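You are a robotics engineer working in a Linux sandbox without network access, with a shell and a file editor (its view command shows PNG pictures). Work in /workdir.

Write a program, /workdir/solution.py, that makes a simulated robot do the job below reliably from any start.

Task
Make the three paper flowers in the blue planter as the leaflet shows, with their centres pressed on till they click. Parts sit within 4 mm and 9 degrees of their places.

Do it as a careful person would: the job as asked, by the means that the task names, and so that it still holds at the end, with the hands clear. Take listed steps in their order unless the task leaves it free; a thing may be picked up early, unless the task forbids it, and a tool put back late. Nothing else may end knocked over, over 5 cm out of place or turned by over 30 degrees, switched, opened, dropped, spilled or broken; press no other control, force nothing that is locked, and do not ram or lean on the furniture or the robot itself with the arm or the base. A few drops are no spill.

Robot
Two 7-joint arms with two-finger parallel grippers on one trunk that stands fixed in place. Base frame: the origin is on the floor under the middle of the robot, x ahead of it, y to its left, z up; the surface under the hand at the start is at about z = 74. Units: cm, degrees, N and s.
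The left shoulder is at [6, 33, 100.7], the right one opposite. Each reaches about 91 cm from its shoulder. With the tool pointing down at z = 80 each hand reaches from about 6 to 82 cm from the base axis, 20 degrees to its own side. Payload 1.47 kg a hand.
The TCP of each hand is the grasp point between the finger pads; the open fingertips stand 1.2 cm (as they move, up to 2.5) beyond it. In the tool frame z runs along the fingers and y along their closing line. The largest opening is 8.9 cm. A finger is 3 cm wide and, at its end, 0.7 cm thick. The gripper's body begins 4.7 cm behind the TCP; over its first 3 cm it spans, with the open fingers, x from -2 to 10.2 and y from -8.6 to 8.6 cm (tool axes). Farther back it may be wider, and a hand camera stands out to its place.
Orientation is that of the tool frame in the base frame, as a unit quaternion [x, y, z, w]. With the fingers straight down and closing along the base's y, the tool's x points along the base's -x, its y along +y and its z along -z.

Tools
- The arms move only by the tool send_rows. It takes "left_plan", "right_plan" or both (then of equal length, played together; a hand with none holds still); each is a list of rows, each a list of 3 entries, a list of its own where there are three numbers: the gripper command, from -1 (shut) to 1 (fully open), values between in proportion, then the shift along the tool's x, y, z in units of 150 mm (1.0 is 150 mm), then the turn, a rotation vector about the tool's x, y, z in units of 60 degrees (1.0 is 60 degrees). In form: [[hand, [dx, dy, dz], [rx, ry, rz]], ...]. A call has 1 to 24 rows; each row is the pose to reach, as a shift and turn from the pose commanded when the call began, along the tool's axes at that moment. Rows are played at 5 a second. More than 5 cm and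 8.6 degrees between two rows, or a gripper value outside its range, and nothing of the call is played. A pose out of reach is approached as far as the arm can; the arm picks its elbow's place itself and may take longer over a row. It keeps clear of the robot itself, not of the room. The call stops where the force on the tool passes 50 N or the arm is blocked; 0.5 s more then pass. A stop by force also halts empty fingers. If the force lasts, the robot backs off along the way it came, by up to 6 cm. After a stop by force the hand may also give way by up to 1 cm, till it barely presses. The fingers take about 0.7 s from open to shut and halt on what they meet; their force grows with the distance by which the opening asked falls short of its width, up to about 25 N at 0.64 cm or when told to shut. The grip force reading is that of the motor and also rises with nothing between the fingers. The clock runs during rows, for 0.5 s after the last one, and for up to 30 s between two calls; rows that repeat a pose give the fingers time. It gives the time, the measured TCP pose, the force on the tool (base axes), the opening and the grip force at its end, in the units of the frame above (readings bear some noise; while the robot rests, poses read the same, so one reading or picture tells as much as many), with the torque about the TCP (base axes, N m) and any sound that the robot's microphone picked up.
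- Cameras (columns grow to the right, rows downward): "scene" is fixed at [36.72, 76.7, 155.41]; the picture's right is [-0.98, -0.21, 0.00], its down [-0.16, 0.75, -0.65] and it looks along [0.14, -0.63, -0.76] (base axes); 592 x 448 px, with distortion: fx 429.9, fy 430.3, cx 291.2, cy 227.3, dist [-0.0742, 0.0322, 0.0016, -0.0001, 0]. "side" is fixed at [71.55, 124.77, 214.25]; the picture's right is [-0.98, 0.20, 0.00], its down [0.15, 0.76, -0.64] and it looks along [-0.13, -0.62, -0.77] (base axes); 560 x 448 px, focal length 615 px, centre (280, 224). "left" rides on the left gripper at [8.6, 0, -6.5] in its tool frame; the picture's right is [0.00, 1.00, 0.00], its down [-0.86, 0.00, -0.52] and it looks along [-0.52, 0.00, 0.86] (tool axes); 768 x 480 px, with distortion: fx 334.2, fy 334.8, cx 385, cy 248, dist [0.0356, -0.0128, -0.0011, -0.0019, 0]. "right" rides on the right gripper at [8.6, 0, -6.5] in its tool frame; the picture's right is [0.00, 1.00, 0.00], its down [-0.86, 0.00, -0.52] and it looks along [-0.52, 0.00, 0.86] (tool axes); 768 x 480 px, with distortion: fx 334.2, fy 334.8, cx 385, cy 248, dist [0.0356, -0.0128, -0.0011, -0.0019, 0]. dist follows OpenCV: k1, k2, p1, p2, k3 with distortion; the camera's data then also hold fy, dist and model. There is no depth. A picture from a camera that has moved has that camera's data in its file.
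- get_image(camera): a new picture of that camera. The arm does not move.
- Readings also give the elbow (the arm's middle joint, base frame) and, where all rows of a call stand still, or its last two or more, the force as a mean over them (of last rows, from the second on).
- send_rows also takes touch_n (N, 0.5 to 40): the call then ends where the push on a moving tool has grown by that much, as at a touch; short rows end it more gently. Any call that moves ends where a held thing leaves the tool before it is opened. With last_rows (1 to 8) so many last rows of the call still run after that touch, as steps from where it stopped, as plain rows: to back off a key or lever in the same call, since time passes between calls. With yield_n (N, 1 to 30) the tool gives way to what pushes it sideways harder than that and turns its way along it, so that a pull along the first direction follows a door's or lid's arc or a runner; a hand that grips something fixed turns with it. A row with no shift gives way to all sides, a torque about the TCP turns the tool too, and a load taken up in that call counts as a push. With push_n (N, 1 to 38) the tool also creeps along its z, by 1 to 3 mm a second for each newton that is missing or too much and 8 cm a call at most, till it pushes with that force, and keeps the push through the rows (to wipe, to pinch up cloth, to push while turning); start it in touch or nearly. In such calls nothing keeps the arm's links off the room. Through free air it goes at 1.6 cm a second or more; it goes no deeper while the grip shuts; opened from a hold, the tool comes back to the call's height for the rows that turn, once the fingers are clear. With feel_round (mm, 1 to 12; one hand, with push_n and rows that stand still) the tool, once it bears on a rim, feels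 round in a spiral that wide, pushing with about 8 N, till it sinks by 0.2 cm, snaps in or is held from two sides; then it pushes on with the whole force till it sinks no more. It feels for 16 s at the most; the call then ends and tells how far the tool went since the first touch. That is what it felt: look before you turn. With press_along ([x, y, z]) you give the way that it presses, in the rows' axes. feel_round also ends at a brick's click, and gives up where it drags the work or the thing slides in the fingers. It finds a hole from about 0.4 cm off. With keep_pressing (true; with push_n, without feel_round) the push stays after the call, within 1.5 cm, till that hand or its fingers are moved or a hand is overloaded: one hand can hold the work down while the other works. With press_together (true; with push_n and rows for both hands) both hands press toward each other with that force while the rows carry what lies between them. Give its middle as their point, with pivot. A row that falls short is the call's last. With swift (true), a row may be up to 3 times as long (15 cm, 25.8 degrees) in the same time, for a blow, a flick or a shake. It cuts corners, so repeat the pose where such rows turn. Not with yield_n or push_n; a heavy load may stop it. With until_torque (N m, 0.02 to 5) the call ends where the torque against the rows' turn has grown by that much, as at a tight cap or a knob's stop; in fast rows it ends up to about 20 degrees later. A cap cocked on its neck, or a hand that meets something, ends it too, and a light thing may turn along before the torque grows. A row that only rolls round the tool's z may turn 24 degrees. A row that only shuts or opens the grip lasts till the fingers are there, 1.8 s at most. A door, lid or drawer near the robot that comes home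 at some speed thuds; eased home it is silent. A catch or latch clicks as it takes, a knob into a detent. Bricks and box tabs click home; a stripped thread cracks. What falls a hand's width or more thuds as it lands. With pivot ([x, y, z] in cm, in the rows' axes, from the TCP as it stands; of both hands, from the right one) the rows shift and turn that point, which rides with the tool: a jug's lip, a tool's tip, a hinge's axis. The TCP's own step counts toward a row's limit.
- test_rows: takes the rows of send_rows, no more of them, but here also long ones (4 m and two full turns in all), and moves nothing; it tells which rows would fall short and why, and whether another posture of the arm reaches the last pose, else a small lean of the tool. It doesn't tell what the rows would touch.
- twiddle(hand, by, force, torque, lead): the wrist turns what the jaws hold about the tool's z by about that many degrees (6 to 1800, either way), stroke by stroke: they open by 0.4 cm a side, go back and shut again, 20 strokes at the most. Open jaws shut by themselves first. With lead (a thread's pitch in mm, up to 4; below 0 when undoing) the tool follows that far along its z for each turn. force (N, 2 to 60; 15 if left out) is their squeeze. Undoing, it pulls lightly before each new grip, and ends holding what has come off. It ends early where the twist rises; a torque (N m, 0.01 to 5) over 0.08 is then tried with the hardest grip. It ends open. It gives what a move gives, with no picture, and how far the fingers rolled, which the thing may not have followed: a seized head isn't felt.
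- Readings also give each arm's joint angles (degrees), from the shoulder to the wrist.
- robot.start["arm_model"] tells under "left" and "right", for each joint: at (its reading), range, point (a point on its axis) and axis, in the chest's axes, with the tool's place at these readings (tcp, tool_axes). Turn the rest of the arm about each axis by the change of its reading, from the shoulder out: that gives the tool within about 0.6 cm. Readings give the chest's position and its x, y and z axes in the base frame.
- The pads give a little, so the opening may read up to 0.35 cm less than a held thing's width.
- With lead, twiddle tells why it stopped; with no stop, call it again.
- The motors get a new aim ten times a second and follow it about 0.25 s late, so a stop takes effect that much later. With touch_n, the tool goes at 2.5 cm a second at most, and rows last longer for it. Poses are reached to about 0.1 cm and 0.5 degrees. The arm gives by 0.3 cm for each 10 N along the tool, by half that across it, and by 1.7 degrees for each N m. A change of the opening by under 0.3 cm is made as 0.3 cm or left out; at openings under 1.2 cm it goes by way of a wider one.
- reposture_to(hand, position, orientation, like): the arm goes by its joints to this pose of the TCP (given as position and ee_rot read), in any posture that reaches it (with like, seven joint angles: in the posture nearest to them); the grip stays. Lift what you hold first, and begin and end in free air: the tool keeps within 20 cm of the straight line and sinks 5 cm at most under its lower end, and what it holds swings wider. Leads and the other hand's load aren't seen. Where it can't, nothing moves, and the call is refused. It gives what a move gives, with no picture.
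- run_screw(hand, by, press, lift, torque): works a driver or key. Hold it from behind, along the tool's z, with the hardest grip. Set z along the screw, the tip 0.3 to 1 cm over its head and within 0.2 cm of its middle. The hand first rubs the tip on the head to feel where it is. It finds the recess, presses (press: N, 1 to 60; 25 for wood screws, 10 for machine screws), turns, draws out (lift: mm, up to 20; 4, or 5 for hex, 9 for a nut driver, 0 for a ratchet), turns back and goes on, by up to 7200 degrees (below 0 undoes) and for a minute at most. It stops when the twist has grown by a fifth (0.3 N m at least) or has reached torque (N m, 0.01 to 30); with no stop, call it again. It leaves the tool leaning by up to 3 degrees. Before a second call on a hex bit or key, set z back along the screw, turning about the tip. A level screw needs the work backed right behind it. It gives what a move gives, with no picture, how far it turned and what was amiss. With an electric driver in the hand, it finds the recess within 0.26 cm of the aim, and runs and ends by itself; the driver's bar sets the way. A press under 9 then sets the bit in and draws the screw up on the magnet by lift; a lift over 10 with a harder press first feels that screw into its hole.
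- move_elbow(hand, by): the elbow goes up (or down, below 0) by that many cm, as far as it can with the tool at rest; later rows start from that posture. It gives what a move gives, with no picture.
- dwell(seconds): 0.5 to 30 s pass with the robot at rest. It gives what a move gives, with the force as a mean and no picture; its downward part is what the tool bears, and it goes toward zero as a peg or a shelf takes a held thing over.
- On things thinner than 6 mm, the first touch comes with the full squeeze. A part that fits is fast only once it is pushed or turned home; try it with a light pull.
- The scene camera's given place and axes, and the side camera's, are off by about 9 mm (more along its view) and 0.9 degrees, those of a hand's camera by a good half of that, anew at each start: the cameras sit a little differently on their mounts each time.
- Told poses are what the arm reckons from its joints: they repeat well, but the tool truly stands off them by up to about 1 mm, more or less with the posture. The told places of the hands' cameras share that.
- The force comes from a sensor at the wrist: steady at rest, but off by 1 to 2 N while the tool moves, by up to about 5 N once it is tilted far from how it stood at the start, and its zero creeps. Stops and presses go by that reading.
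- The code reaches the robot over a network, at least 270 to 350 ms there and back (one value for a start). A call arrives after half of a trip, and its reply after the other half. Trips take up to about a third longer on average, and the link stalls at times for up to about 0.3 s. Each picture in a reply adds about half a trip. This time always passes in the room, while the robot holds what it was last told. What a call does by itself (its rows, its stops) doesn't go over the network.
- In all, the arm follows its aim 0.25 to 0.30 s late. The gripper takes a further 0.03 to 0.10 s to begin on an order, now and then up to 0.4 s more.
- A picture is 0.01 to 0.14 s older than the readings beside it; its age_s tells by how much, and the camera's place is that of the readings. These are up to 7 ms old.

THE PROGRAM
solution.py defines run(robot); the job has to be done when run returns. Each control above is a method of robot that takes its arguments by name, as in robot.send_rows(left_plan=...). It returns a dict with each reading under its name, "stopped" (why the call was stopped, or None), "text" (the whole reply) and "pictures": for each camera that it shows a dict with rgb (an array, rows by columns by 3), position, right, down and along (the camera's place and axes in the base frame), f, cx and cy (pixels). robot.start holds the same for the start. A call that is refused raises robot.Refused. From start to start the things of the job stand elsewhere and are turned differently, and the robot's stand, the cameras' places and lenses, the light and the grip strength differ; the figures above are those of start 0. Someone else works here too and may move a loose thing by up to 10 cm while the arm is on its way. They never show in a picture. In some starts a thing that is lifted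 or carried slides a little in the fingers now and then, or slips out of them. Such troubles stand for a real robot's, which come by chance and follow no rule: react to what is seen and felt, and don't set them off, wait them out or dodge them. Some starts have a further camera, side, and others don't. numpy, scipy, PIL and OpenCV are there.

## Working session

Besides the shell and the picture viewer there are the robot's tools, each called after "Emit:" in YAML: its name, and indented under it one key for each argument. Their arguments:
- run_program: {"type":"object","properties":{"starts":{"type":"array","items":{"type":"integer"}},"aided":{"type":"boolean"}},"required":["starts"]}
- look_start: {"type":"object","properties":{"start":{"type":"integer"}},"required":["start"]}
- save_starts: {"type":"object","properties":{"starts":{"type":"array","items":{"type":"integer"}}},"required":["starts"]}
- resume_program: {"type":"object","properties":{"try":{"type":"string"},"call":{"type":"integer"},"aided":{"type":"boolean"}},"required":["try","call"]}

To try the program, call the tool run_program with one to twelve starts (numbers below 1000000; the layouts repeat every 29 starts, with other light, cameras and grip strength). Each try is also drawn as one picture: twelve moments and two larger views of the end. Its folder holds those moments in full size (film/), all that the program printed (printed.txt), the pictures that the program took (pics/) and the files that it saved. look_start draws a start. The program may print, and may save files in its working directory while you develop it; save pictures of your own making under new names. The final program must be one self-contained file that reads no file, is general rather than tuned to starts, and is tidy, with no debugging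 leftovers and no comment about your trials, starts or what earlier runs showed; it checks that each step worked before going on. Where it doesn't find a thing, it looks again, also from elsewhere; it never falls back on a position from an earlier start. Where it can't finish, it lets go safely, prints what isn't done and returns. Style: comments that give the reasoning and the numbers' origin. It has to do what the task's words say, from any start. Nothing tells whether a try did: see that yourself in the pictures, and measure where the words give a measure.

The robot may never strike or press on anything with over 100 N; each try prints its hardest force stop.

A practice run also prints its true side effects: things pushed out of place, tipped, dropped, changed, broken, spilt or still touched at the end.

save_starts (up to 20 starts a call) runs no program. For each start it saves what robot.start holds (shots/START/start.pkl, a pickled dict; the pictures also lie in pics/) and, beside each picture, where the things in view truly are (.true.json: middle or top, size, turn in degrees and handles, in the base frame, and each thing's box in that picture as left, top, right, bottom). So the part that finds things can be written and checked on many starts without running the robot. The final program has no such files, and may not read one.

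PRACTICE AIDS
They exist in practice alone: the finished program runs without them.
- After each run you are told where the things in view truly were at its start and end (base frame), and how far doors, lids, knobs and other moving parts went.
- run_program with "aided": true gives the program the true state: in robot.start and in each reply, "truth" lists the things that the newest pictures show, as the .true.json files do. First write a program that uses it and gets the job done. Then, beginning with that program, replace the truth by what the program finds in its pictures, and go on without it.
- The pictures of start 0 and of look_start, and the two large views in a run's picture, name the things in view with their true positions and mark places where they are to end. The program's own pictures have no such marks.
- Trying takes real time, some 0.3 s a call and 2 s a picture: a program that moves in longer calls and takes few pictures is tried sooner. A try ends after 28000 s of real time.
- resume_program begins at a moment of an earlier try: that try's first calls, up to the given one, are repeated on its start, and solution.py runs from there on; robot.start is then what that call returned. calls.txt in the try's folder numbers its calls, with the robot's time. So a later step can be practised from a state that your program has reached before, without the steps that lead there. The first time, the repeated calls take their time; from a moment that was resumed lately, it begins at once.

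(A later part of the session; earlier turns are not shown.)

Emit:
resume_program:
  try: "074_start121"
  call: 160
  aided: true

```text
start 121: the program ran to its end; ended at 648 s after 169 calls; force stops 0; side effects: flowers small1 is still touched; picture: runs/080_start121/film.png
truly, at the start (base frame, cm): flower planter middle [57.0, -3.3, 76.3], turned -96.0 degrees; short stem middle [49.9, 18.5, 81.6], turned 90.0 degrees; leaf pair middle [54.7, -39.2, 75.5], turned -156.0 degrees; large petal ring middle [40.1, 28.7, 74.7], turned -93.0 degrees; small petal ring middle [57.6, -31.2, 75.4], turned 86.0 degrees; tall stem middle [71.1, 18.5, 83.6], turned 90.0 degrees; leaf pair middle [66.9, -46.9, 74.7], turned -35.0 degrees; large petal ring middle [71.1, 29.5, 75.5], turned 90.0 degrees; small petal ring middle [47.1, -27.7, 75.4], turned 108.0 degrees; short stem middle [60.5, 18.5, 81.6], turned 90.0 degrees; leaf pair middle [82.6, -32.1, 74.7], turned -36.0 degrees; large petal ring middle [52.0, 32.0, 75.5], turned -63.0 degrees; small petal ring middle [69.0, -28.0, 75.4], turned -171.0 degrees; flower centre middle [49.9, -13.3, 74.8], turned 168.0 degrees; flower centre middle [46.7, -8.3, 74.8], turned -21.0 degrees; flower centre middle [63.6, -20.1, 75.6], turned -70.0 degrees
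truly, at the end (base frame, cm): flower planter middle [57.6, -6.3, 76.3], turned -98.0 degrees; short stem middle [52.0, 9.1, 81.6], turned 117.0 degrees; leaf pair middle [54.8, -39.6, 75.5], turned -156.0 degrees; large petal ring middle [37.2, 19.8, 74.7], turned -153.0 degrees; small petal ring middle [57.7, -31.6, 75.4], turned 86.0 degrees; tall stem middle [72.0, 16.0, 83.6], turned 109.0 degrees; leaf pair middle [66.9, -46.9, 74.7], turned -35.0 degrees; large petal ring middle [68.4, 26.4, 75.5], turned 110.0 degrees; small petal ring middle [32.8, -16.0, 103.3], turned 89.0 degrees; short stem middle [62.0, 12.5, 81.6], turned 107.0 degrees; leaf pair middle [82.6, -32.1, 74.7], turned -36.0 degrees; large petal ring middle [35.3, 4.0, 74.7], turned 40.0 degrees; small petal ring middle [69.0, -28.4, 75.4], turned -171.0 degrees; flower centre middle [49.9, -13.3, 74.8], turned 168.0 degrees; flower centre middle [46.7, -8.3, 74.8], turned -21.0 degrees; flower centre middle [63.6, -20.5, 75.6], turned -70.0 degrees
Aside pink large ring [49.62 27.86 75.61]
Trying again the pink large ring is no longer where it was
Aside orange small ring [ 32.3  -18.6   74.83]
Trying again the left arm fell short
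Trying again the left arm fell short
Trying again the left arm fell short
Trying again the left arm fell short
Trying again the left arm fell short
cut short
calls 261 cpu 21
```

```bash
cd /workdir/w; cut -c1-260 ../runs/080_start121/log.txt | head -150; ls ../runs/080_start121
```

```text
NOW pink large ring   [49.62 27.86 76.16] y58 t180 mf 0.01 | err [ 0.02  0.16 -0.09] yaw -0 tilt 180
Aside pink large ring [49.62 27.86 75.61]
[98] refine: 2v pink large ring   [49.6  27.84 76.17] y58 t180 mf 0.01 | err [ 0.    0.13 -0.08] yaw -0 tilt 180
[98] refine: 2v pink large ring   [49.59 27.82 76.17] y58 t179 mf 0.01 | err [-0.    0.12 -0.08] yaw -0 tilt 180
[98] make_out: True pink large ring   [49.59 27.82 76.17] y58 t179 mf 0.01 | err [-0.    0.12 -0.08] yaw -0 tilt 180
[98] pinch: left [53.33 27.16 77.05] x [ 0.99 -0.17  0.01] z [ 0.01  0.01 -1.  ]
[99] grip: 4.50 gap 4.48 squeeze 0.1 z 21.68
[103] refine: 2v pink large ring   [49.62 27.83 76.28] y58 t179 mf 0.01 | err [0.03 0.14 0.03] yaw -0 tilt 180
[103] refine: 2v pink large ring   [49.65 27.84 76.32] y58 t180 mf 0.01 | err [0.04 0.14 0.07] yaw -0 tilt 180
[103] make_out: True pink large ring   [49.65 27.84 76.32] y58 t180 mf 0.01 | err [0.04 0.14 0.07] yaw -0 tilt 180
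[109] grip: 4.30 gap 4.2 squeeze 0.1 z 0.92
[110] grip: 3.95 gap 3.96 squeeze 1.1 z 0.91
[111] grip: 4.20 gap 4.24 squeeze 0.0 z 0.94
[112] grip: 3.85 gap 3.92 squeeze 1.9 z 0.91
[113] grip: 4.10 gap 4.2 squeeze 0.0 z 0.94
   [114] STOP send_rows stopped in row 2 (left hand): the held thing left the tool; the commanded pose is now the measured one
[114] grip: 3.75 gap 3.88 squeeze 4.2 z 0.94
[115] clearing: [37.98 22.74 81.48] z [ 0.    1.   -0.09]
   [115] REFUSED reposture_to it found no way there; nothing moved [ 51.  24.  -1. 116. -45. 115. 153.] [  7.  13.   0. 126.  -1.  42.  -2.]
LETGO 2.1 [37.99 22.75 81.45] [38.   24.   77.57] {'centre': [37.9, 24.3, 77.6], 'tilt': 93, 'foot_top_z': [72.6, 82.6]}
[122] grip: 4.40 gap 4.4 squeeze 0.1 z 5.13
[128] refine: 2v FAILED pink large ring   [38.   23.45 77.62] y178 t95 mf 0.92 | err [0.8  4.4  2.85] yaw 16 tilt 0
[128] make_out: False pink large ring   [38.   23.45 77.62] y178 t95 mf 0.92 | err [0.8  4.4  2.85] yaw 16 tilt 0
[128] refine: 2v pink large ring   [37.27 19.86 74.  ] y27 t0 mf 0.00 | err [0.07 0.06 0.05] yaw 0 tilt 0
[128] make_out: True pink large ring   [37.27 19.86 74.  ] y27 t0 mf 0.00 | err [0.07 0.06 0.05] yaw 0 tilt 0
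Trying again the pink large ring is no longer where it was
NOW pink large ring   [35.3   4.05 74.  ] y40 t0 mf 0.01 | err [0.   0.05 0.05] yaw 0 tilt 0
[134] refine: 2v orange small ring [ 47.2  -27.94  74.82] y47 t0 mf 0.02 | err [0.   0.16 0.07] yaw -1 tilt 0
[137] refine: 1v orange small ring [ 47.19 -27.94  74.85] y47 t0 mf 0.07 | err [-0.    0.16  0.1 ] yaw -1 tilt 0
[141] take: gap 1.6 above plan 0.01 F [0.2 0.  0.5]
DROP at [40.   -9.34 81.22] 90 -112 4
LANDED {'name': 'small petal ring', 'centre': [38.9, -15.0, 74.6], 'size': [5.4, 4.9, 1.3], 'yaw': 113.0, 'tilt': 0, 'foot_top_z': [74.0, 75.3]}
[162] refine: 3v orange small ring [ 38.97 -14.89  74.06] y53 t2 mf 0.07 | err [0.05 0.12 0.11] yaw -0 tilt 0
[162] make_out: True orange small ring [ 38.97 -14.89  74.06] y53 t2 mf 0.07 | err [0.05 0.12 0.11] yaw -0 tilt 0
[168] refine: 2v orange small ring [ 38.93 -14.89  74.03] y53 t1 mf 0.02 | err [0.01 0.11 0.08] yaw 0 tilt 0
[172] refine: 1v orange small ring [ 38.93 -14.91  74.02] y52 t1 mf 0.06 | err [0.02 0.08 0.07] yaw -1 tilt 0
[176] take: gap 1.6 above plan 0.01 F [-0.5 -1.1  1. ]
DROP at [40.   -9.32 81.28] 90 -112 4
LANDED {'name': 'small petal ring', 'centre': [39.9, -12.6, 74.6], 'size': [5.4, 4.9, 1.3], 'yaw': 65.0, 'tilt': 0, 'foot_top_z': [74.0, 75.3]}
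[198] refine: 3v orange small ring [ 40.07 -12.53  74.06] y4 t3 mf 0.08 | err [0.14 0.07 0.11] yaw -1 tilt 0
[198] make_out: True orange small ring [ 40.07 -12.53  74.06] y4 t3 mf 0.08 | err [0.14 0.07 0.11] yaw -1 tilt 0
[203] refine: 2v orange small ring [ 40.04 -12.51  74.12] y5 t1 mf 0.02 | err [0.14 0.08 0.17] yaw -0 tilt 0
[206] refine: 1v orange small ring [ 40.06 -12.43  74.11] y4 t1 mf 0.05 | err [0.17 0.16 0.16] yaw -1 tilt 0
[210] take: gap 1.6 above plan 0.09 F [0.  0.4 0.3]
   [211] REFUSED reposture_to it found no way there; nothing moved [ 58.  50.  -1.  83. -38. 120. 152.] [ 36.  20.   2. 116. -12.  73. -16.]
DROP at [40.   -9.25 81.22] 90 -112 4
   [214] send_rows ["right joints allow a turn about the tool's z of: [90.0, -350.0]", 'heard: thud']
   [214] STOP send_rows stopped in row 5 (right hand): the held thing left the tool; the commanded pose is now the measured one
LANDED {'name': 'small petal ring', 'centre': [32.3, -18.6, 74.6], 'size': [5.4, 4.9, 1.3], 'yaw': 90.0, 'tilt': 180, 'foot_top_z': [74.0, 75.3]}
NOW orange small ring [ 32.3  -18.6   75.48] y0 t180 mf 0.05 | err [0.   0.   0.23] yaw -30 tilt 180
Aside orange small ring [ 32.3  -18.6   74.83]
[225] refine: 2v orange small ring [ 32.37 -18.6   75.18] y30 t178 mf 0.02 | err [ 0.09  0.01 -0.07] yaw -0 tilt 180
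[225] refine: 2v orange small ring [ 32.38 -18.58  75.2 ] y30 t179 mf 0.02 | err [ 0.09  0.02 -0.05] yaw -0 tilt 180
[225] make_out: True orange small ring [ 32.38 -18.58  75.2 ] y30 t179 mf 0.02 | err [ 0.09  0.02 -0.05] yaw -0 tilt 180
[225] pinch: left [ 35.07 -18.61  76.33] x [ 1.   -0.01  0.02] z [ 0.02  0.01 -1.  ]
[226] grip: 4.05 gap 4.08 squeeze 0.1 z 25.68
[232] refine: 2v orange small ring [ 32.39 -18.6   75.18] y30 t179 mf 0.02 | err [ 0.1   0.   -0.07] yaw -0 tilt 180
[232] refine: 2v orange small ring [ 32.4  -18.6   75.17] y30 t180 mf 0.02 | err [ 0.1   0.   -0.08] yaw -0 tilt 180
[232] make_out: True orange small ring [ 32.4  -18.6   75.17] y30 t180 mf 0.02 | err [ 0.1   0.   -0.08] yaw -0 tilt 180
[237] grip: 3.85 gap 3.76 squeeze 0.1 z 0.15
[238] grip: 3.50 gap 3.56 squeeze 1.8 z 0.14
[239] grip: 3.75 gap 3.84 squeeze 0.1 z 0.17
   [240] STOP send_rows stopped in row 2 (left hand): the held thing left the tool; the commanded pose is now the measured one
[240] grip: 3.40 gap 3.56 squeeze 4.1 z 0.17
[241] clearing: [ 33.19 -20.    80.58] z [ 1.   -0.   -0.09]
   [244] send_rows ['left hand out of reach, approached as far as the arm can: row 6 (row 6: the arm would meet the other arm; short by 1.1 cm and 0.0 ', "left joints allow a turn about the tool's z of: [300.0, -40.0]"]
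   [245] send_rows ['left hand out of reach, approached as far as the arm can: row 1 (row 1: the arm would meet the other arm; short by 1.2 cm and 0.0 ', "left joints allow a turn about the tool's z of: [300.0, -40.0]"]
Trying again the left arm fell short
[245] clearing: [ 33.19 -20.    80.58] z [ 1.   -0.   -0.09]
   [248] send_rows ['left hand out of reach, approached as far as the arm can: row 6 (row 6: the arm would meet the other arm; short by 1.2 cm and 0.0 ', "left joints allow a turn about the tool's z of: [300.0, -40.0]"]
   [249] send_rows ['left hand out of reach, approached as far as the arm can: row 1 (row 1: the arm would meet the other arm; short by 1.2 cm and 0.0 ', "left joints allow a turn about the tool's z of: [300.0, -40.0]"]
Trying again the left arm fell short
[249] clearing: [ 33.19 -20.    80.58] z [ 1.   -0.   -0.09]
   [252] send_rows ['left hand out of reach, approached as far as the arm can: row 6 (row 6: the arm would meet the other arm; short by 1.2 cm and 0.0 ', "left joints allow a turn about the tool's z of: [300.0, -40.0]"]
   [253] send_rows ['left hand out of reach, approached as far as the arm can: row 1 (row 1: the arm would meet the other arm; short by 1.2 cm and 0.0 ', "left joints allow a turn about the tool's z of: [300.0, -40.0]"]
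Trying again the left arm fell short
[253] clearing: [ 33.19 -20.    80.58] z [ 1.   -0.   -0.09]
   [256] send_rows ['left hand out of reach, approached as far as the arm can: row 6 (row 6: the arm would meet the other arm; short by 1.1 cm and 0.0 ', "left joints allow a turn about the tool's z of: [300.0, -40.0]"]
   [257] send_rows ['left hand out of reach, approached as far as the arm can: row 1 (row 1: the arm would meet the other arm; short by 1.2 cm and 0.0 ', "left joints allow a turn about the tool's z of: [300.0, -40.0]"]
Trying again the left arm fell short
[257] clearing: [ 33.19 -20.    80.58] z [ 1.   -0.   -0.09]
   [260] send_rows ['left hand out of reach, approached as far as the arm can: row 6 (row 6: the arm would meet the other arm; short by 1.2 cm and 0.0 ', "left joints allow a turn about the tool's z of: [300.0, -40.0]"]
   [261] send_rows ['left hand out of reach, approached as far as the arm can: row 1 (row 1: the arm would meet the other arm; short by 1.2 cm and 0.0 ', "left joints allow a turn about the tool's z of: [300.0, -40.0]"]
Trying again the left arm fell short
cut short
calls 261 cpu 21
calls.txt
film
film.png
log.txt
pics
printed.txt
rec.pkl
solution.py
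```

View /workdir/runs/080_start121/film.png

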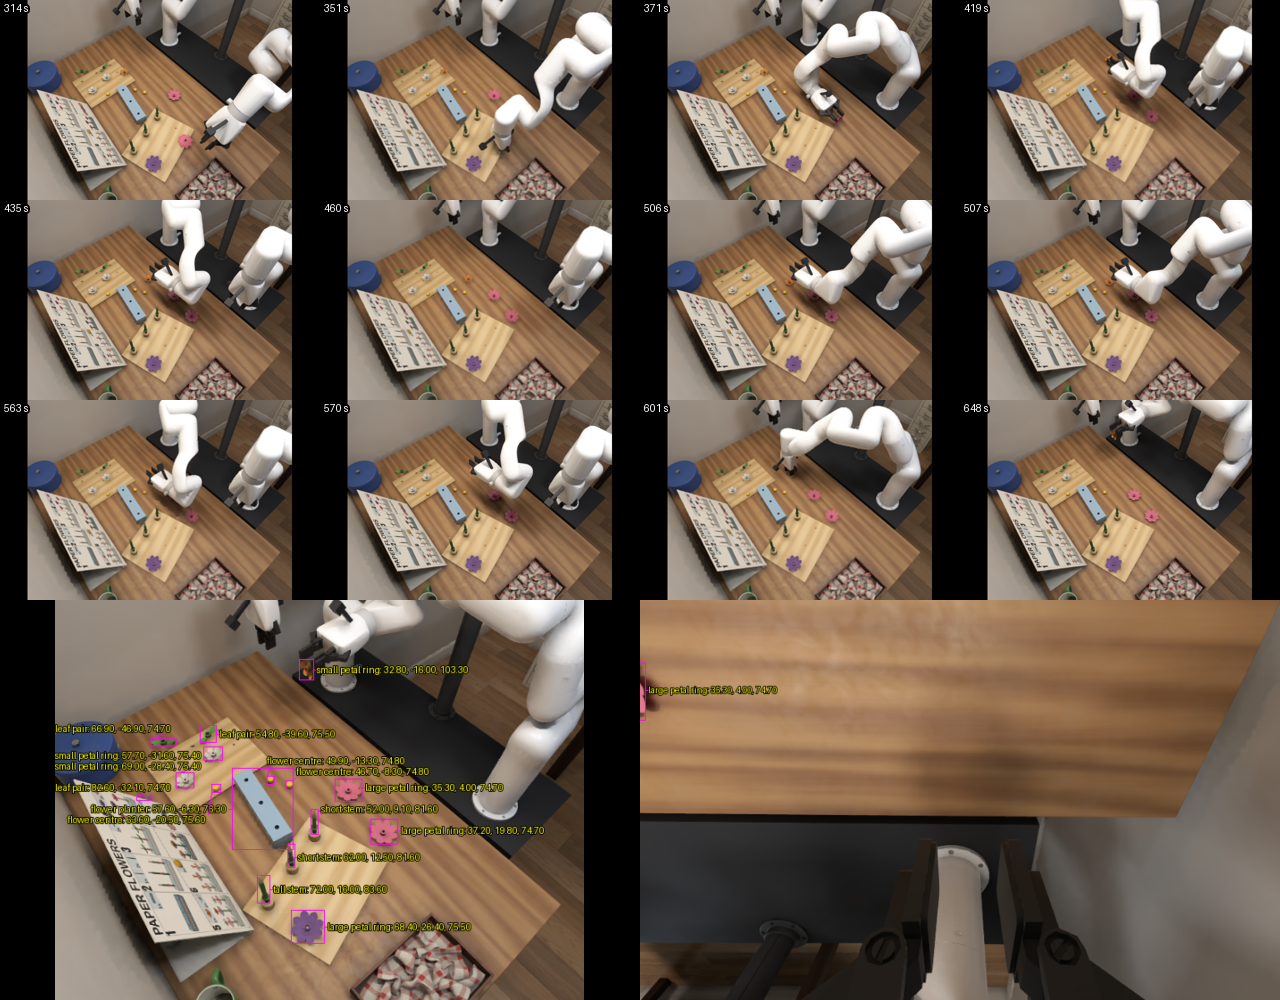

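```bash
cd /workdir/w; cat src/g_grasp.py src/h_job.py
```

```text
# ---------------------------------------------------------------- grasps

# The leaflet's steps, each with the parts for the holes in the order of HOLES.
STEPS = [[(SHORT, "green"), (SHORT, "green"), (TALL, "green")], [(LEAF, "green")] * 3,
         [(LARGE, "pink"), (LARGE, "pink"), (LARGE, "purple")],
         [(SMALL, "white"), (SMALL, "white"), (SMALL, "orange")], [(CENTRE, "yellow")] * 3]
# In the leaflet the leaves point 35 degrees left of the planter's length, and one petal of each ring along it.
YAW = {LEAF: 35.0}
# Where the hubs come to rest, over the top of the green shaft.
STACK = {LARGE: 0.0, SMALL: 1.15, CENTRE: 2.5}
# The pads' corners go this far over a hub's foot: as low as the petals let them.
PINCH = {LEAF: 0.35, LARGE: 0.5, SMALL: 0.65, CENTRE: 0.35}
# An upturned ring is pinched across two petals, whose outer edges are parallel there and stand 5 mm off the table.
# For each: how near to the axis the pads can come between the petals, and how wide the two are.
STRADDLE = {LARGE: (2.3, 4.1), SMALL: (1.2, 3.65)}
ON_EDGE = -85            # the pitch that stands such a ring on edge; past 76 degrees it topples on to its foot
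STEM_GRIP = 4.4          # below the tip, so that the pads bear on the shaft
PITCHES = (-58, 32)      # on the table, beyond these the hand's back or its camera would touch
SNUG = 0.9               # the least clearance for slow, straight moves
ASKEW = 10.0             # a part tilted by more is laid flat before it is mounted

# berth is the tool's axes at the flower, or None if the part is only to be laid down again.
Grasp = collections.namedtuple("Grasp", "cost arm yaw pitch berth")


def opening_for(kind):
    """Petals rise outwards, so the fingers get deepest on a ring if they only just pass its hub."""
    return 2 * kind.radius + (0.6 if kind.folds else 1.9 if kind in STEMS else 1.1)


def hover(kind):
    """How high over its way in a part is brought before it is looked at. A stem may have slid 4 cm on the way."""
    return 4.5 if kind in STEMS else 2.5


def waist(kind):
    """The point of a part's axis that is held."""
    return UP * (kind.height - STEM_GRIP if kind in STEMS else 0.8)


def by_top(thing):
    """Whether a part is taken from its top, rather than from its side or foot in order to be turned over."""
    return thing.tilt < (100 if thing.kind in RINGS else 45)


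def upturned(thing):
    """Whether this is a ring whose hub is hidden under its petals."""
    return thing.kind in RINGS and not by_top(thing)


def grasp_pose(thing, yaw, pitch):
    """A standing stem is held with the middle of the pads, all else with their lowest corners."""
    kind, axes = thing.kind, leaning(yaw, pitch)
    point = apply(thing.pose, waist(kind))
    if kind in STEMS and by_top(thing):
        return frame(point - axes @ (0, 0, 0.6), axes)
    floor = max(apply(thing.pose, kind.points)[:, 2].min(), TABLE)
    if by_top(thing):
        corner = 1.3 * np.clip(lean(inverse(frame(axes=axes)) @ thing.pose) / 20, -1, 1)
        pose = frame(apply(thing.pose, UP * PINCH[kind]) - axes @ (corner, 0, 2.5), axes)
        return shifted(pose, UP * max(0, floor + 0.22 - apply(pose, [(-1.5, 0, 2.5), (1.5, 0, 2.5)])[:, 2].min()))
    # A part that is to be turned over is held as far from the corner as the table allows, or else the other
    # corner would stand out below it afterwards. For that, only the top 6 mm of an upturned hub are held.
    point = apply(thing.pose, UP * 0.58) if thing.tilt > 135 else point + 0.2 * axes[:, 2]
    corner = max(-0.4, 1.5 - (point[2] - floor - 0.12) / max(np.sin(np.radians(abs(pitch))), 0.1))
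    return frame(point - axes @ (corner * np.sign(pitch), 0, 2.5), axes)


def squared(kind, hold):
    """A part's pose in the tool once the jaws have centred it and set its axis square to them."""
    axis = hold[:3, 2]
    about = np.cross(axis, axis * [1, 0, 1])
    axes = rotation(about / (norm(about) + 1e-9) * angle_between(axis, axis * [1, 0, 1])) @ hold[:3, :3]
    return frame(apply(hold, waist(kind)) * [1, 0, 1] - axes @ waist(kind), axes)


def lean(hold):
    """The pitch of the hand at which the part in it is upright."""
    return -np.degrees(np.arctan2(hold[0, 2], -hold[2, 2]))


def resting_pitch(kind, hold):
    """The pitch at which to set a part down, and how far that leaves it from upright. A part that is
    let go within 35 degrees of upright falls on its foot; else it is turned as far as the hand can."""
    if kind in STEMS:   # it would not stay standing, so it is laid flat
        return np.clip(lean(hold) - 90 * np.sign(lean(hold)), *PITCHES), 45
    if kind in RINGS and abs(lean(hold)) > 135:
        return ON_EDGE, 90
    left = lean(hold) - np.clip(lean(hold), *PITCHES)
    if kind is CENTRE and 35 < abs(left) < 85:   # from there it would tumble over, but on its side it stays put
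        left = 85 * np.sign(left)
    return lean(hold) - left, abs(left)


def awkwardness(thing, pose, pitch):
    """How badly a grasp suits the part's shape; None if it cannot work."""
    kind, closing = thing.kind, pose[:3, 1] @ thing.pose[:3, :3]
    skew = np.degrees(np.arcsin(min(abs(closing[2]), 1)))
    leant = lean(inverse(pose) @ thing.pose)
    if upturned(thing) or skew > 20 or by_top(thing) and abs(leant) > 62:   # else the pad would meet the petals
        return None
    cost = skew / 6 + 3 * sum(abs(pose[:3, 1] @ failed[:, 1]) > 0.9 for failed in thing.failed)
    if kind in (LEAF, SMALL):   # between two petals the fingers get deeper
        cost += (1 + np.cos(np.radians(kind.folds * heading(closing)))) * (1.2 if kind is LEAF else 0.5)
    best = -22 if kind in STEMS else -37 * by_top(thing)
    return cost + abs((leant if by_top(thing) else pitch / 3) - best) / 12


class Planner(Bench):
    """Chooses the arm and the hand's turn for taking a part and for putting it in its place."""

    def flower(self, along):
        """What is mounted over a hole, from the stem up."""
        return sorted((thing for thing in self.things if thing.flower == along), key=lambda thing: thing.pose[2, 3])

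    def seat(self, kind, along):
        """The pose of a part in the finished flower, if the stem stands upright."""
        stem = STEPS[0][HOLES.index(along)][0]
        height = 0 if kind in STEMS else COLLAR if kind is LEAF else stem.height - TIP + STACK[kind]
        return self.planter.pose @ frame((along, 0, PLANTER.height - HOLE_DEPTH + height)) @ spin(YAW.get(kind, 0))

    def way_in(self, kind, along):
        """How far a part goes down from where it enters to its seat."""
        stem = STEPS[0][HOLES.index(along)][0]
        return HOLE_DEPTH if kind in STEMS else self.seat(stem, along)[2, 3] + stem.height - self.seat(kind, along)[2, 3]

    def strain(self, arm, poses, gap, cloud, mate=None, load=None, least=SNUG):
        """The cost of working at these poses, which grows as room, reach and the wrist's turn run out."""
        room, elbow = 3.0, BENT
        for pose in poses:
            joints = arm.solve(pose)
            if joints is None:
                return np.inf
            room, elbow = min(room, clearance(arm, pose, joints, gap, cloud, mate, load)), min(elbow, joints[3])
            if room < least:
                return np.inf
        return 1.5 * (3 - room) + (joints[6] / 110) ** 2 + BENT - elbow

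    def berths(self, arm, thing, hold, along):
        """The ways (cost, the part's pose) in which an arm can put the part that it holds so on its seat."""
        kind, mates = thing.kind, [mate for mate in self.flower(along) if mate is not thing]
        cloud = self.cloud(arm, [thing, *mates] + [self.planter] * (kind in STEMS))
        mate = np.vstack([mate.cloud for mate in mates] + [self.planter.cloud])
        rises = np.linspace(0, self.way_in(kind, along) + hover(kind) + 0.5, 3)
        for turn in np.arange(0, 360, 360 / (kind.folds or 18)):
            seat = self.seat(kind, along) @ spin(turn)
            poses = [shifted(seat, UP * rise) @ inverse(hold) for rise in rises]
            cost = self.strain(arm, poses, opening_for(kind), cloud, mate, (kind, hold))
            if cost < np.inf:
                yield cost, seat

    def mates(self, thing):
        """The points of a part, and of the flower that it is on."""
        return np.vstack([mate.cloud for mate in (self.flower(thing.flower) if thing.flower is not None else [thing])])

    def headroom(self, thing, pose):
        """How far the tool must rise from a grasp for its fingertips to pass 3 cm over the part or its flower."""
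        return self.mates(thing)[:, 2].max() + 3.0 - apply(pose, (0, 0, 2.5))[2]

    def surroundings(self, arm, thing):
        """For taking a part: the planner of the way there, the points to keep clear of, and those that the pads may touch."""
        cloud = self.cloud(arm, self.flower(thing.flower) if thing.flower is not None else [thing])
        floor = thing.cloud[:, 2].min()
        under = (cloud[:, 2] < floor + 0.6) & (floor > TABLE + 3)   # what a dropped part lies on
        return Route(arm, cloud), cloud[~under], np.vstack([self.mates(thing), cloud[under]])

    def grasps(self, thing, arms=None, least=SNUG):
        """The grasps (cost, arm, yaw, pitch) that leave this much room and have a way out, cheapest first."""
        kind, found, routes = thing.kind, [], {}
        pitches = ((PITCHES[0], -45, -30, 0, 15, PITCHES[1]) if thing.tilt > 45
                   else (-30, -20, -8) if kind in STEMS else (-55, -46, -38, -25, -8, 15))
        for arm in arms or self.arms:
            routes[arm], cloud, mate = self.surroundings(arm, thing)
            for yaw, pitch in itertools.product(range(0, 360, 15 if least >= SNUG else 5), pitches):
                pose = grasp_pose(thing, yaw, pitch)
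                cost = awkwardness(thing, pose, pitch)
                if cost is not None:
                    over = shifted(pose, UP * self.headroom(thing, pose))
                    cost += self.strain(arm, [pose, over], opening_for(kind), cloud, mate, least=least)
                    found += [(cost, arm, yaw, pitch, over)] * bool(cost < np.inf)
        for *grasp, over in sorted(found, key=lambda grasp: grasp[0]):
            if routes[grasp[1]].leads_out(over):
                yield grasp

    def pinch(self, thing):
        """The best arm and pose for straddling two petals of an upturned ring, or None. The ring is on the side of the
        hand's back, so that it hangs down when the hand leans. A side that is raised lets the pads get deeper."""
        kind, (near, width), options = thing.kind, STRADDLE[thing.kind], []
        place = frame((near + 1.5, 0, kind.points[:, 2].max() - fingertip(width + 0.4)))
        for arm in self.arms:
            route, cloud, mate = self.surroundings(arm, thing)
            for turn in (np.arange(kind.folds) + 0.5) * 360 / kind.folds:
                pose = thing.pose @ spin(turn) @ place
                over = shifted(pose, UP * (self.headroom(thing, pose) + 1))
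                cost = self.strain(arm, [pose, over], width + 0.4, cloud, mate)
                if cost < np.inf and route.leads_out(over):
                    cost += 3 * sum(pose[:3, 0] @ failed[:, 0] > 0.9 for failed in thing.failed) - 6 * pose[2, 0]
                    options.append((cost, arm, pose))
        return min(options, key=lambda option: option[0], default=())[1:] or None

    def cramped(self, thing):
        """Whether a loose part lies so near the planter that the flowers will be in the way of taking it."""
        if thing.kind in STEMS or norm(self.planter.cloud[:, :2] - thing.middle[:2], axis=1).min() > 12:
            return False
        now = self.things
        self.things = [other for other in now if other.kind not in STEMS]
        self.things += [Thing(kind, colour, self.seat(kind, along))
                        for step in STEPS[:3] for along, (kind, colour) in zip(HOLES, step)]
        cramped = next(self.grasps(thing, least=1.6), None) is None
        self.things = now
        return cramped

    def ready(self, thing):
        """Whether a part lies so that it can be held well enough for mounting."""
        if thing.kind is CENTRE:   # one that is askew shows it by resting neither on the table nor on a board
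            return thing.tilt < ASKEW and abs(abs(thing.pose[2, 3] - TABLE - BOARD / 2) - BOARD / 2) < 0.22
        return thing.kind in STEMS or thing.tilt < ASKEW

    def choose(self, thing, along, arms=None, least=SNUG):
        """The best grasp: one in which the part can go to its seat, or else one in which it can be laid down
        better; or None. As a last resort it may be with either arm, in finer turns and with half the room."""
        best, detour = Grasp(np.inf, None, 0, 0, None), 8.0
        for cost, arm, yaw, pitch in self.grasps(thing, arms, least):
            if cost >= best.cost:
                break
            hold = squared(thing.kind, inverse(grasp_pose(thing, yaw, pitch)) @ thing.pose)
            options = [(detour + resting_pitch(thing.kind, hold)[1] / 3, None)] * (not thing.sunk)
            if along is not None and self.ready(thing) and (thing.kind in STEMS or -50 < lean(hold) < -20):
                options += [(more, (seat @ inverse(hold))[:3, :3]) for more, seat in self.berths(arm, thing, hold, along)]
            for more, berth in options:
                if cost + more < best.cost:
                    best = Grasp(cost + more, arm, yaw, pitch, berth)
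        if best.arm is None and (arms or least == SNUG):
            return self.choose(thing, along, None, SNUG if arms else SNUG / 2)
        return best if best.arm else None

    def obstacle(self, thing):
        """A loose neighbour that can be taken, and without which this part could be taken too; or None."""
        now = self.things
        for other in now:
            if other is not thing and other.kind.bore and other.flower is None \
                    and norm(other.middle - thing.middle) < other.kind.span + thing.kind.height / 2 + 6:
                self.things = [rest for rest in now if rest is not other]
                helps = next(self.grasps(thing), None)
                self.things = now
                if helps and self.choose(other, None):
                    return other
        return None

    def dragging(self, thing):
        """The arm, and its shut fingertips' way for drawing a part into the open: clear of it, just over it,
        on it, and at the end of the stroke. The hand may lean to any side, so as to reach in under the flowers."""
        top = apply(thing.pose, waist(thing.kind))
        top[2] += thing.kind.radius if 45 < thing.tilt < 135 else thing.kind.height / 2
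        others = np.vstack([self.room] + [other.cloud for other in self.things if other is not thing])
        others = others[others[:, 2] < top[2] + 5, :2]
        outwards = sorted(circle(1, 0, 12), key=lambda way: -sum(
            min(norm(others - (top + way * far)[:2], axis=1).min(), 9) for far in (1.5, 3, 4.5)))[:3]
< truncated lines 259-529 >
...far a mounted part is over its seat, beside it, and turned from its place."""
        seat = self.seat(thing.kind, thing.flower)
        turn = wrap(heading(thing.pose[:, 0]) - heading(seat[:, 0]), 360 / thing.kind.folds) if thing.kind.folds else 0
        return thing.pose[2, 3] - seat[2, 3], norm(thing.pose[:2, 3] - seat[:2, 3]), turn

    def seated(self, thing, margin=1.0):
        """Whether a part is down to within the task's 4 mm, and turned right to within this share of its 9 degrees."""
        height, _, turn = self.errors(thing)
        return height < 0.4 and abs(turn) < 9 * margin

    def fell_home(self, kind, colour, along):
        """Whether a lost part is on its flower after all, having slipped out over it."""
        seat = self.seat(kind, along)
        thing = Thing(kind, colour, seat)
        thing.flower, thing.sunk = along, HOLE_DEPTH * (kind in STEMS)
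        arm = self.nearest(seat[:3, 3])
        views = self.stereo(arm, thing, leaning(self.far_side(arm, seat[:3, 3]), 0))
        shoulder = [self.way_in(kind, along) - TIP] * (kind is LEAF)   # a leaf pair may rest on the top of the shaft
        self.measure(thing, views, shoulder)
        self.things += [thing] * bool(thing.misfit < MISFIT / 2)
        return thing in self.things

    def nearest(self, point):
        """The arm to use at a point. One that is already out is preferred, as that saves a change of arms."""
        return min(self.arms, key=lambda arm: norm(arm.shoulder - point) + 8 * (norm(arm.pose - self.home(arm)) < 1))

    def add(self, kind, colour, along):
        """Make one attempt at adding a part to a flower."""
        if self.missing(kind, colour) and self.fell_home(kind, colour, along):
            return
        self.search(kind, colour)
        loose = [thing for thing in self.things if (thing.kind, thing.colour, thing.flower) == (kind, colour, None)]
        if not loose:   # it may have been taken for another of its colour, so all these are sought afresh
            self.things = [thing for thing in self.things if thing.colour != colour or thing.flower is not None]
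            raise Trouble(f"no {colour} {kind.name} is in sight")
        thing = min(loose, key=lambda thing: len(thing.failed) * 15 + thing.middle[0])
        # The flower is measured first, while nothing in the fingers hides it.
        planned = self.choose(thing, along)
        if planned is None:
            return self.make_room(thing)
        ways = {} if planned.berth is None else {planned.arm: self.find_way_in(planned.arm, along, planned.berth)}
        grasp = self.fetch(thing, along, planned)
        if grasp.berth is not None and self.mount(grasp.arm, along, ways.get(grasp.arm)):
            self.inspect(grasp.arm, thing, grasp.arm.pose[:3, :3])

    def regrasp(self, thing, turn=0):
        """Take hold of the top part of a flower so that it can be turned by so much and lifted off. Returns the arm."""
        kind, along = thing.kind, thing.flower
        cloud = {arm: self.cloud(arm, self.flower(along)) for arm in self.arms}
        for _, arm, yaw, pitch in self.grasps(thing):
            poses = [shifted(grasp_pose(thing, yaw + turn, pitch), UP * rise) for rise in (0, self.way_in(kind, along) + 2)]
            if self.strain(arm, poses, opening_for(kind), cloud[arm], self.mates(thing)) < np.inf:
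                arm.grip(opening_for(kind))
                self.inspect(arm, thing, leaning(yaw, 0))
                self.take(thing, arm, yaw, pitch)
                return arm
        raise Trouble(f"no way to take hold of the {thing} on its flower")

    def adjust(self, thing):
        """Lift the top part of a flower a little, turn it towards its place and lower it."""
        along, depth = thing.flower, self.way_in(thing.kind, thing.flower)
        arm = self.regrasp(thing, np.clip(-self.errors(thing)[2], -30, 30))
        axis, (height, _, turn) = thing.pose[:3, 2], self.errors(thing)
        start = shifted(thing.pose, axis * (depth - height)) @ spin(np.clip(-turn, -30, 30))
        thing.flower = None
        arm.move(shifted(arm.pose, 0.25 * axis), 0.1)
        if self.insert(arm, start, axis, depth):
            self.release(arm, along)
            self.inspect(arm, thing, arm.pose[:3, :3])

    def strip(self, thing):
        """Lift the top part off a flower, to get at one under it that has been knocked out of place."""
        depth = self.way_in(thing.kind, thing.flower)
        arm = self.regrasp(thing)
        thing.flower = None
        arm.move(shifted(arm.pose, thing.pose[:3, 2] * (depth + 2)), 0.2)
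        self.check_hold(arm)

    def press(self, along):
        """Push a centre straight down with the shut fingertips, harder step by step, till it clicks.
        A stem has play in its hole, so the fingertips also draw the flower upright and keep it so."""
        centre = self.flower(along)[-1]
        options = []
        for arm, yaw in itertools.product(self.arms, range(0, 360, 15)):
            pose = frame(centre.middle + UP * (CENTRE.height / 2 + fingertip(0)), leaning(yaw, 0))
            cost = self.strain(arm, [pose, shifted(pose, 4 * UP)], 0, self.cloud(arm, self.flower(along)))
            cost += norm(centre.middle - arm.shoulder) / 30 + (arm is not self.nearest(centre.middle))
            options.append((cost, arm, yaw))
        cost, arm, yaw = min(options, key=lambda option: option[0])
        if cost == np.inf:
            raise Trouble("no room to press the centre")
        arm.grip(0)
        self.find_way_in(arm, along, leaning(yaw, 0))
        pose = frame(apply(centre.pose, UP * CENTRE.height) + UP * fingertip(0), leaning(yaw, 0))
        self.travel(arm, shifted(pose, 3 * UP))
        self.look(arm)
        arm.move(shifted(pose, 0.8 * UP))
        arm.clicked = centre.clicked
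        if arm.line(shifted(pose, -0.6 * UP), 0.1, touch_n=2.0)["stopped"]:
            upright, given = (self.hole(along) - arm.pose[:3, 3]) * [1, 1, 0], np.zeros(3)
            arm.send([shifted(arm.pose, upright * part) for part in (0, 0, 0.25, 0.5, 0.75, 1, 1)], push_n=4)
            for force in (8, 13, 18, 23, 28, 33, 38, 38):
                if arm.clicked:
                    break
                # The arm gives sideways under the push. Each step takes that back, and the last call undoes it.
                back = (self.hole(along) - arm.pose[:3, 3]) * [1.3, 1.3, 0]
                given += back
                arm.send([shifted(arm.pose, back)] * 8, push_n=force)
            arm.send([shifted(arm.pose, -given * min(row / 4, 1)) for row in range(1, 9)], push_n=1)
        centre.clicked = arm.clicked
        arm.move(shifted(arm.pose, 4 * UP), 0.5)
        self.inspect(arm, centre, pose[:3, :3])

    def review(self, along, occasion):
        """Measure all that shows of a flower once more. The occasion only tells one review from another."""
        _, leaves, *upper = self.flower(along)
        arm = self.nearest(leaves.middle)
        axes = leaning(self.far_side(arm, leaves.middle), 0)
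        if upper:
            views = self.stereo(arm, upper[-1], axes)
            seen = [self.measure(part, views) for part in upper]
            if not seen[-1]:
                self.inspect(arm, upper[-1], axes)
        self.measure(leaves, self.stereo(arm, leaves, axes))

    def unload(self):
        """Lay down whatever a task has left in the fingers, so that each task begins with empty hands."""
        for arm in self.arms:
            if arm.load and not self.dropped(arm):
                self.lay_down(arm)

    def move_aside(self, thing):
        """Pick up a part that is in the way or hard to get at; unload then lays it in the open."""
        grasp = self.choose(thing, None)
        if grasp is None:
            return self.make_room(thing)
        self.fetch(thing, None, grasp)

    def turn_over(self, thing, arm, pose):
        """Pick up an upturned ring by its petals; unload then sets it on edge, to fall on its foot."""
        width, over = STRADDLE[thing.kind][1], UP * (self.headroom(thing, pose) + 1)
        thing.failed.append(pose[:3, :3])
        arm.grip(width + 0.4)
        before = thing.pose
        self.examine(arm, thing, pose[:3, :3])
        change = thing.pose @ spin(-wrap(heading((inverse(before) @ thing.pose)[:, 0]), 360) + wrap(
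            heading((inverse(before) @ thing.pose)[:, 0]), 360 / thing.kind.folds)) @ inverse(before)
        if norm(thing.middle - apply(before, thing.kind.middle)) > 0.7 or not upturned(thing):
            raise Trouble(f"the {thing} is no longer where it was")
        pose = change @ pose
        self.travel(arm, shifted(pose, over))
        arm.move(pose @ frame(-1.5 * UP))
        arm.line(pose @ frame(0.2 * UP), 0.08, touch_n=1.5)
        if (inverse(pose) @ arm.pose)[2, 3] > -0.35:
            arm.line(arm.pose @ frame(-0.15 * UP))   # the fingertips come forward as they close
            for gap in np.arange(width - 0.15, width - 0.8, -0.1):
                arm.grip(gap + 0.35)   # the jaws make no step smaller than 3 mm
                arm.grip(gap)
                if arm.squeeze > DELICATE:
                    arm.load, arm.hold, thing.failed = thing, inverse(arm.pose) @ thing.pose, []
                    return self.rise(arm, over[2], 0.3)
            arm.grip(width + 0.4)
        arm.move(shifted(pose, over), 0.5)
        raise Trouble(f"the fingers did not get hold of the {thing}")

    def make_room(self, thing):
        """No hand can get at a part's hub. Turn the part over, take away the neighbour that is in the way, or else draw
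        the part into the open under a light push of the fingertips, whose rubber grips better than the table does."""
        arm = self.nearest(thing.middle)
        self.examine(arm, thing, leaning(self.far_side(arm, thing.middle), 0))
        if next(self.grasps(thing), None):
            return
        if upturned(thing) and (pinch := self.pinch(thing)):
            return self.turn_over(thing, *pinch)
        if other := self.obstacle(thing):
            return self.move_aside(other)
        arm, (clear, over, start, end) = self.dragging(thing)
        arm.grip(0)
        self.travel(arm, clear)
        self.look(arm)
        if not arm.line(over, 0.3, touch_n=TOUCH)["stopped"] \
                and arm.line(shifted(start, -0.6 * UP), 0.1, touch_n=2.0)["stopped"]:
            arm.move(shifted(arm.pose, -0.08 * UP))   # some 3 N more, by the arm's give
            arm.line(shifted(arm.pose, (end - start)[:3, 3]), 0.3, touch_n=10)
            thing.pose = shifted(thing.pose, (arm.pose - start)[:3, 3] * [1, 1, 0])
        arm.move(shifted(arm.pose, 0.7 * UP), 0.3)
        arm.move(clear, 0.5)
        self.examine(arm, thing, leaning(self.far_side(arm, thing.middle), 0))

    def tasks(self):
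        """What is left to do, in the leaflet's order, as (action, its arguments, the tries allowed). Parts are
        set right while they are on top, and to well within the tolerance, as later steps may shift them a little."""
        if not self.surveyed:
            yield from ((self.survey, (shift,), 1) for shift in (0, 3, -3, 6))
            return
        for thing in self.things if len(self.flower(HOLES[-1])) == 0 else ():
            if thing.kind.bore and self.cramped(thing):
                yield self.move_aside, (thing,), 4
        for along in HOLES:
            flower = self.flower(along)
            if self.slips and len(flower) > 1 and not any(self.missing(*part) for part in KIT):
                yield self.review, (along, self.slips), 1   # what fell may have struck a flower
            if not all(self.seated(part, 0.85) for part in flower[1:-1]) and not flower[-1].clicked:
                yield self.strip, (flower[-1],), 3
        for number, step in enumerate(STEPS):
            for along, (kind, colour) in zip(HOLES, step):
                flower = self.flower(along)
                if len(flower) == number:
                    yield self.add, (kind, colour, along), 12
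                elif len(flower) == number + 1 and not self.seated(flower[-1], 0.6):
                    yield self.adjust, (flower[-1],), 5
        for along in HOLES:
            flower = self.flower(along)
            if len(flower) == len(STEPS) and (not flower[-1].clicked or self.errors(flower[-1])[1] > 0.22):
                yield self.press, (along,), 4
        for along in HOLES:
            if len(self.flower(along)) == len(STEPS):
                yield self.review, (along, "finished"), 1

    def make_flowers(self):
        """Do the first open task, again and again. The tasks follow from the state, so a mishap only adds to them."""
        tries = collections.Counter()
        for _ in range(120):   # some twenty tasks, and room for repeats
            task = next((task for task in self.tasks() if tries[task] < task[2]), None)
            if task is None:
                return
            tries[task] += 1
            try:
                self.unload()
                task[0](*task[1])
                self.unload()
            except (Trouble, ValueError) as trouble:   # the second: a fit or a choice had nothing to go on
                print(f"Trying again: {trouble}.")

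    def shortfalls(self):
        """What is not as it should be, by the newest measurement of each part. A stem's lean shows in the parts on it."""
        for along, name in zip(HOLES, ("first end", "other end", "middle")):
            flower = self.flower(along)
            for kind, colour in [step[HOLES.index(along)] for step in STEPS[len(flower):]]:
                yield f"the {name} flower lacks its {colour} {kind.name}"
            for thing in flower:
                if not self.seated(thing) or thing.kind not in STEMS and self.errors(thing)[1] > 0.4:
                    yield f"the {thing} of the {name} flower is out of place"
                elif thing.kind is CENTRE and not thing.clicked:
                    yield f"the centre of the {name} flower has not clicked"

    def stand_back(self):
        """Put down whatever is held, on the spot if there is no way elsewhere, and take both hands away."""
        def lower(arm):
            if arm.load:
                arm.line(shifted(arm.pose, UP * (TABLE - arm.load.cloud[:, 2].min())), 0.3, touch_n=TOUCH)
                self.let_go(arm, 7)

        for action in [self.unload] + [functools.partial(step, arm) for step in (lower, self.park) for arm in self.arms]:
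            try:
                action()
            except Trouble as trouble:
                print(f"Cannot stand back fully: {trouble}.")


def run(robot):
    job = Job(robot)
    try:
        job.make_flowers()
    except Exception as error:   # whatever has gone wrong, the hands must still let go and the state be told
        print(f"Giving up: {error!r}.")
    job.stand_back()
    shortfalls = list(job.shortfalls())
    print("Not done: " + "; ".join(shortfalls) + "." if shortfalls else "Done: the three flowers are made.")
```

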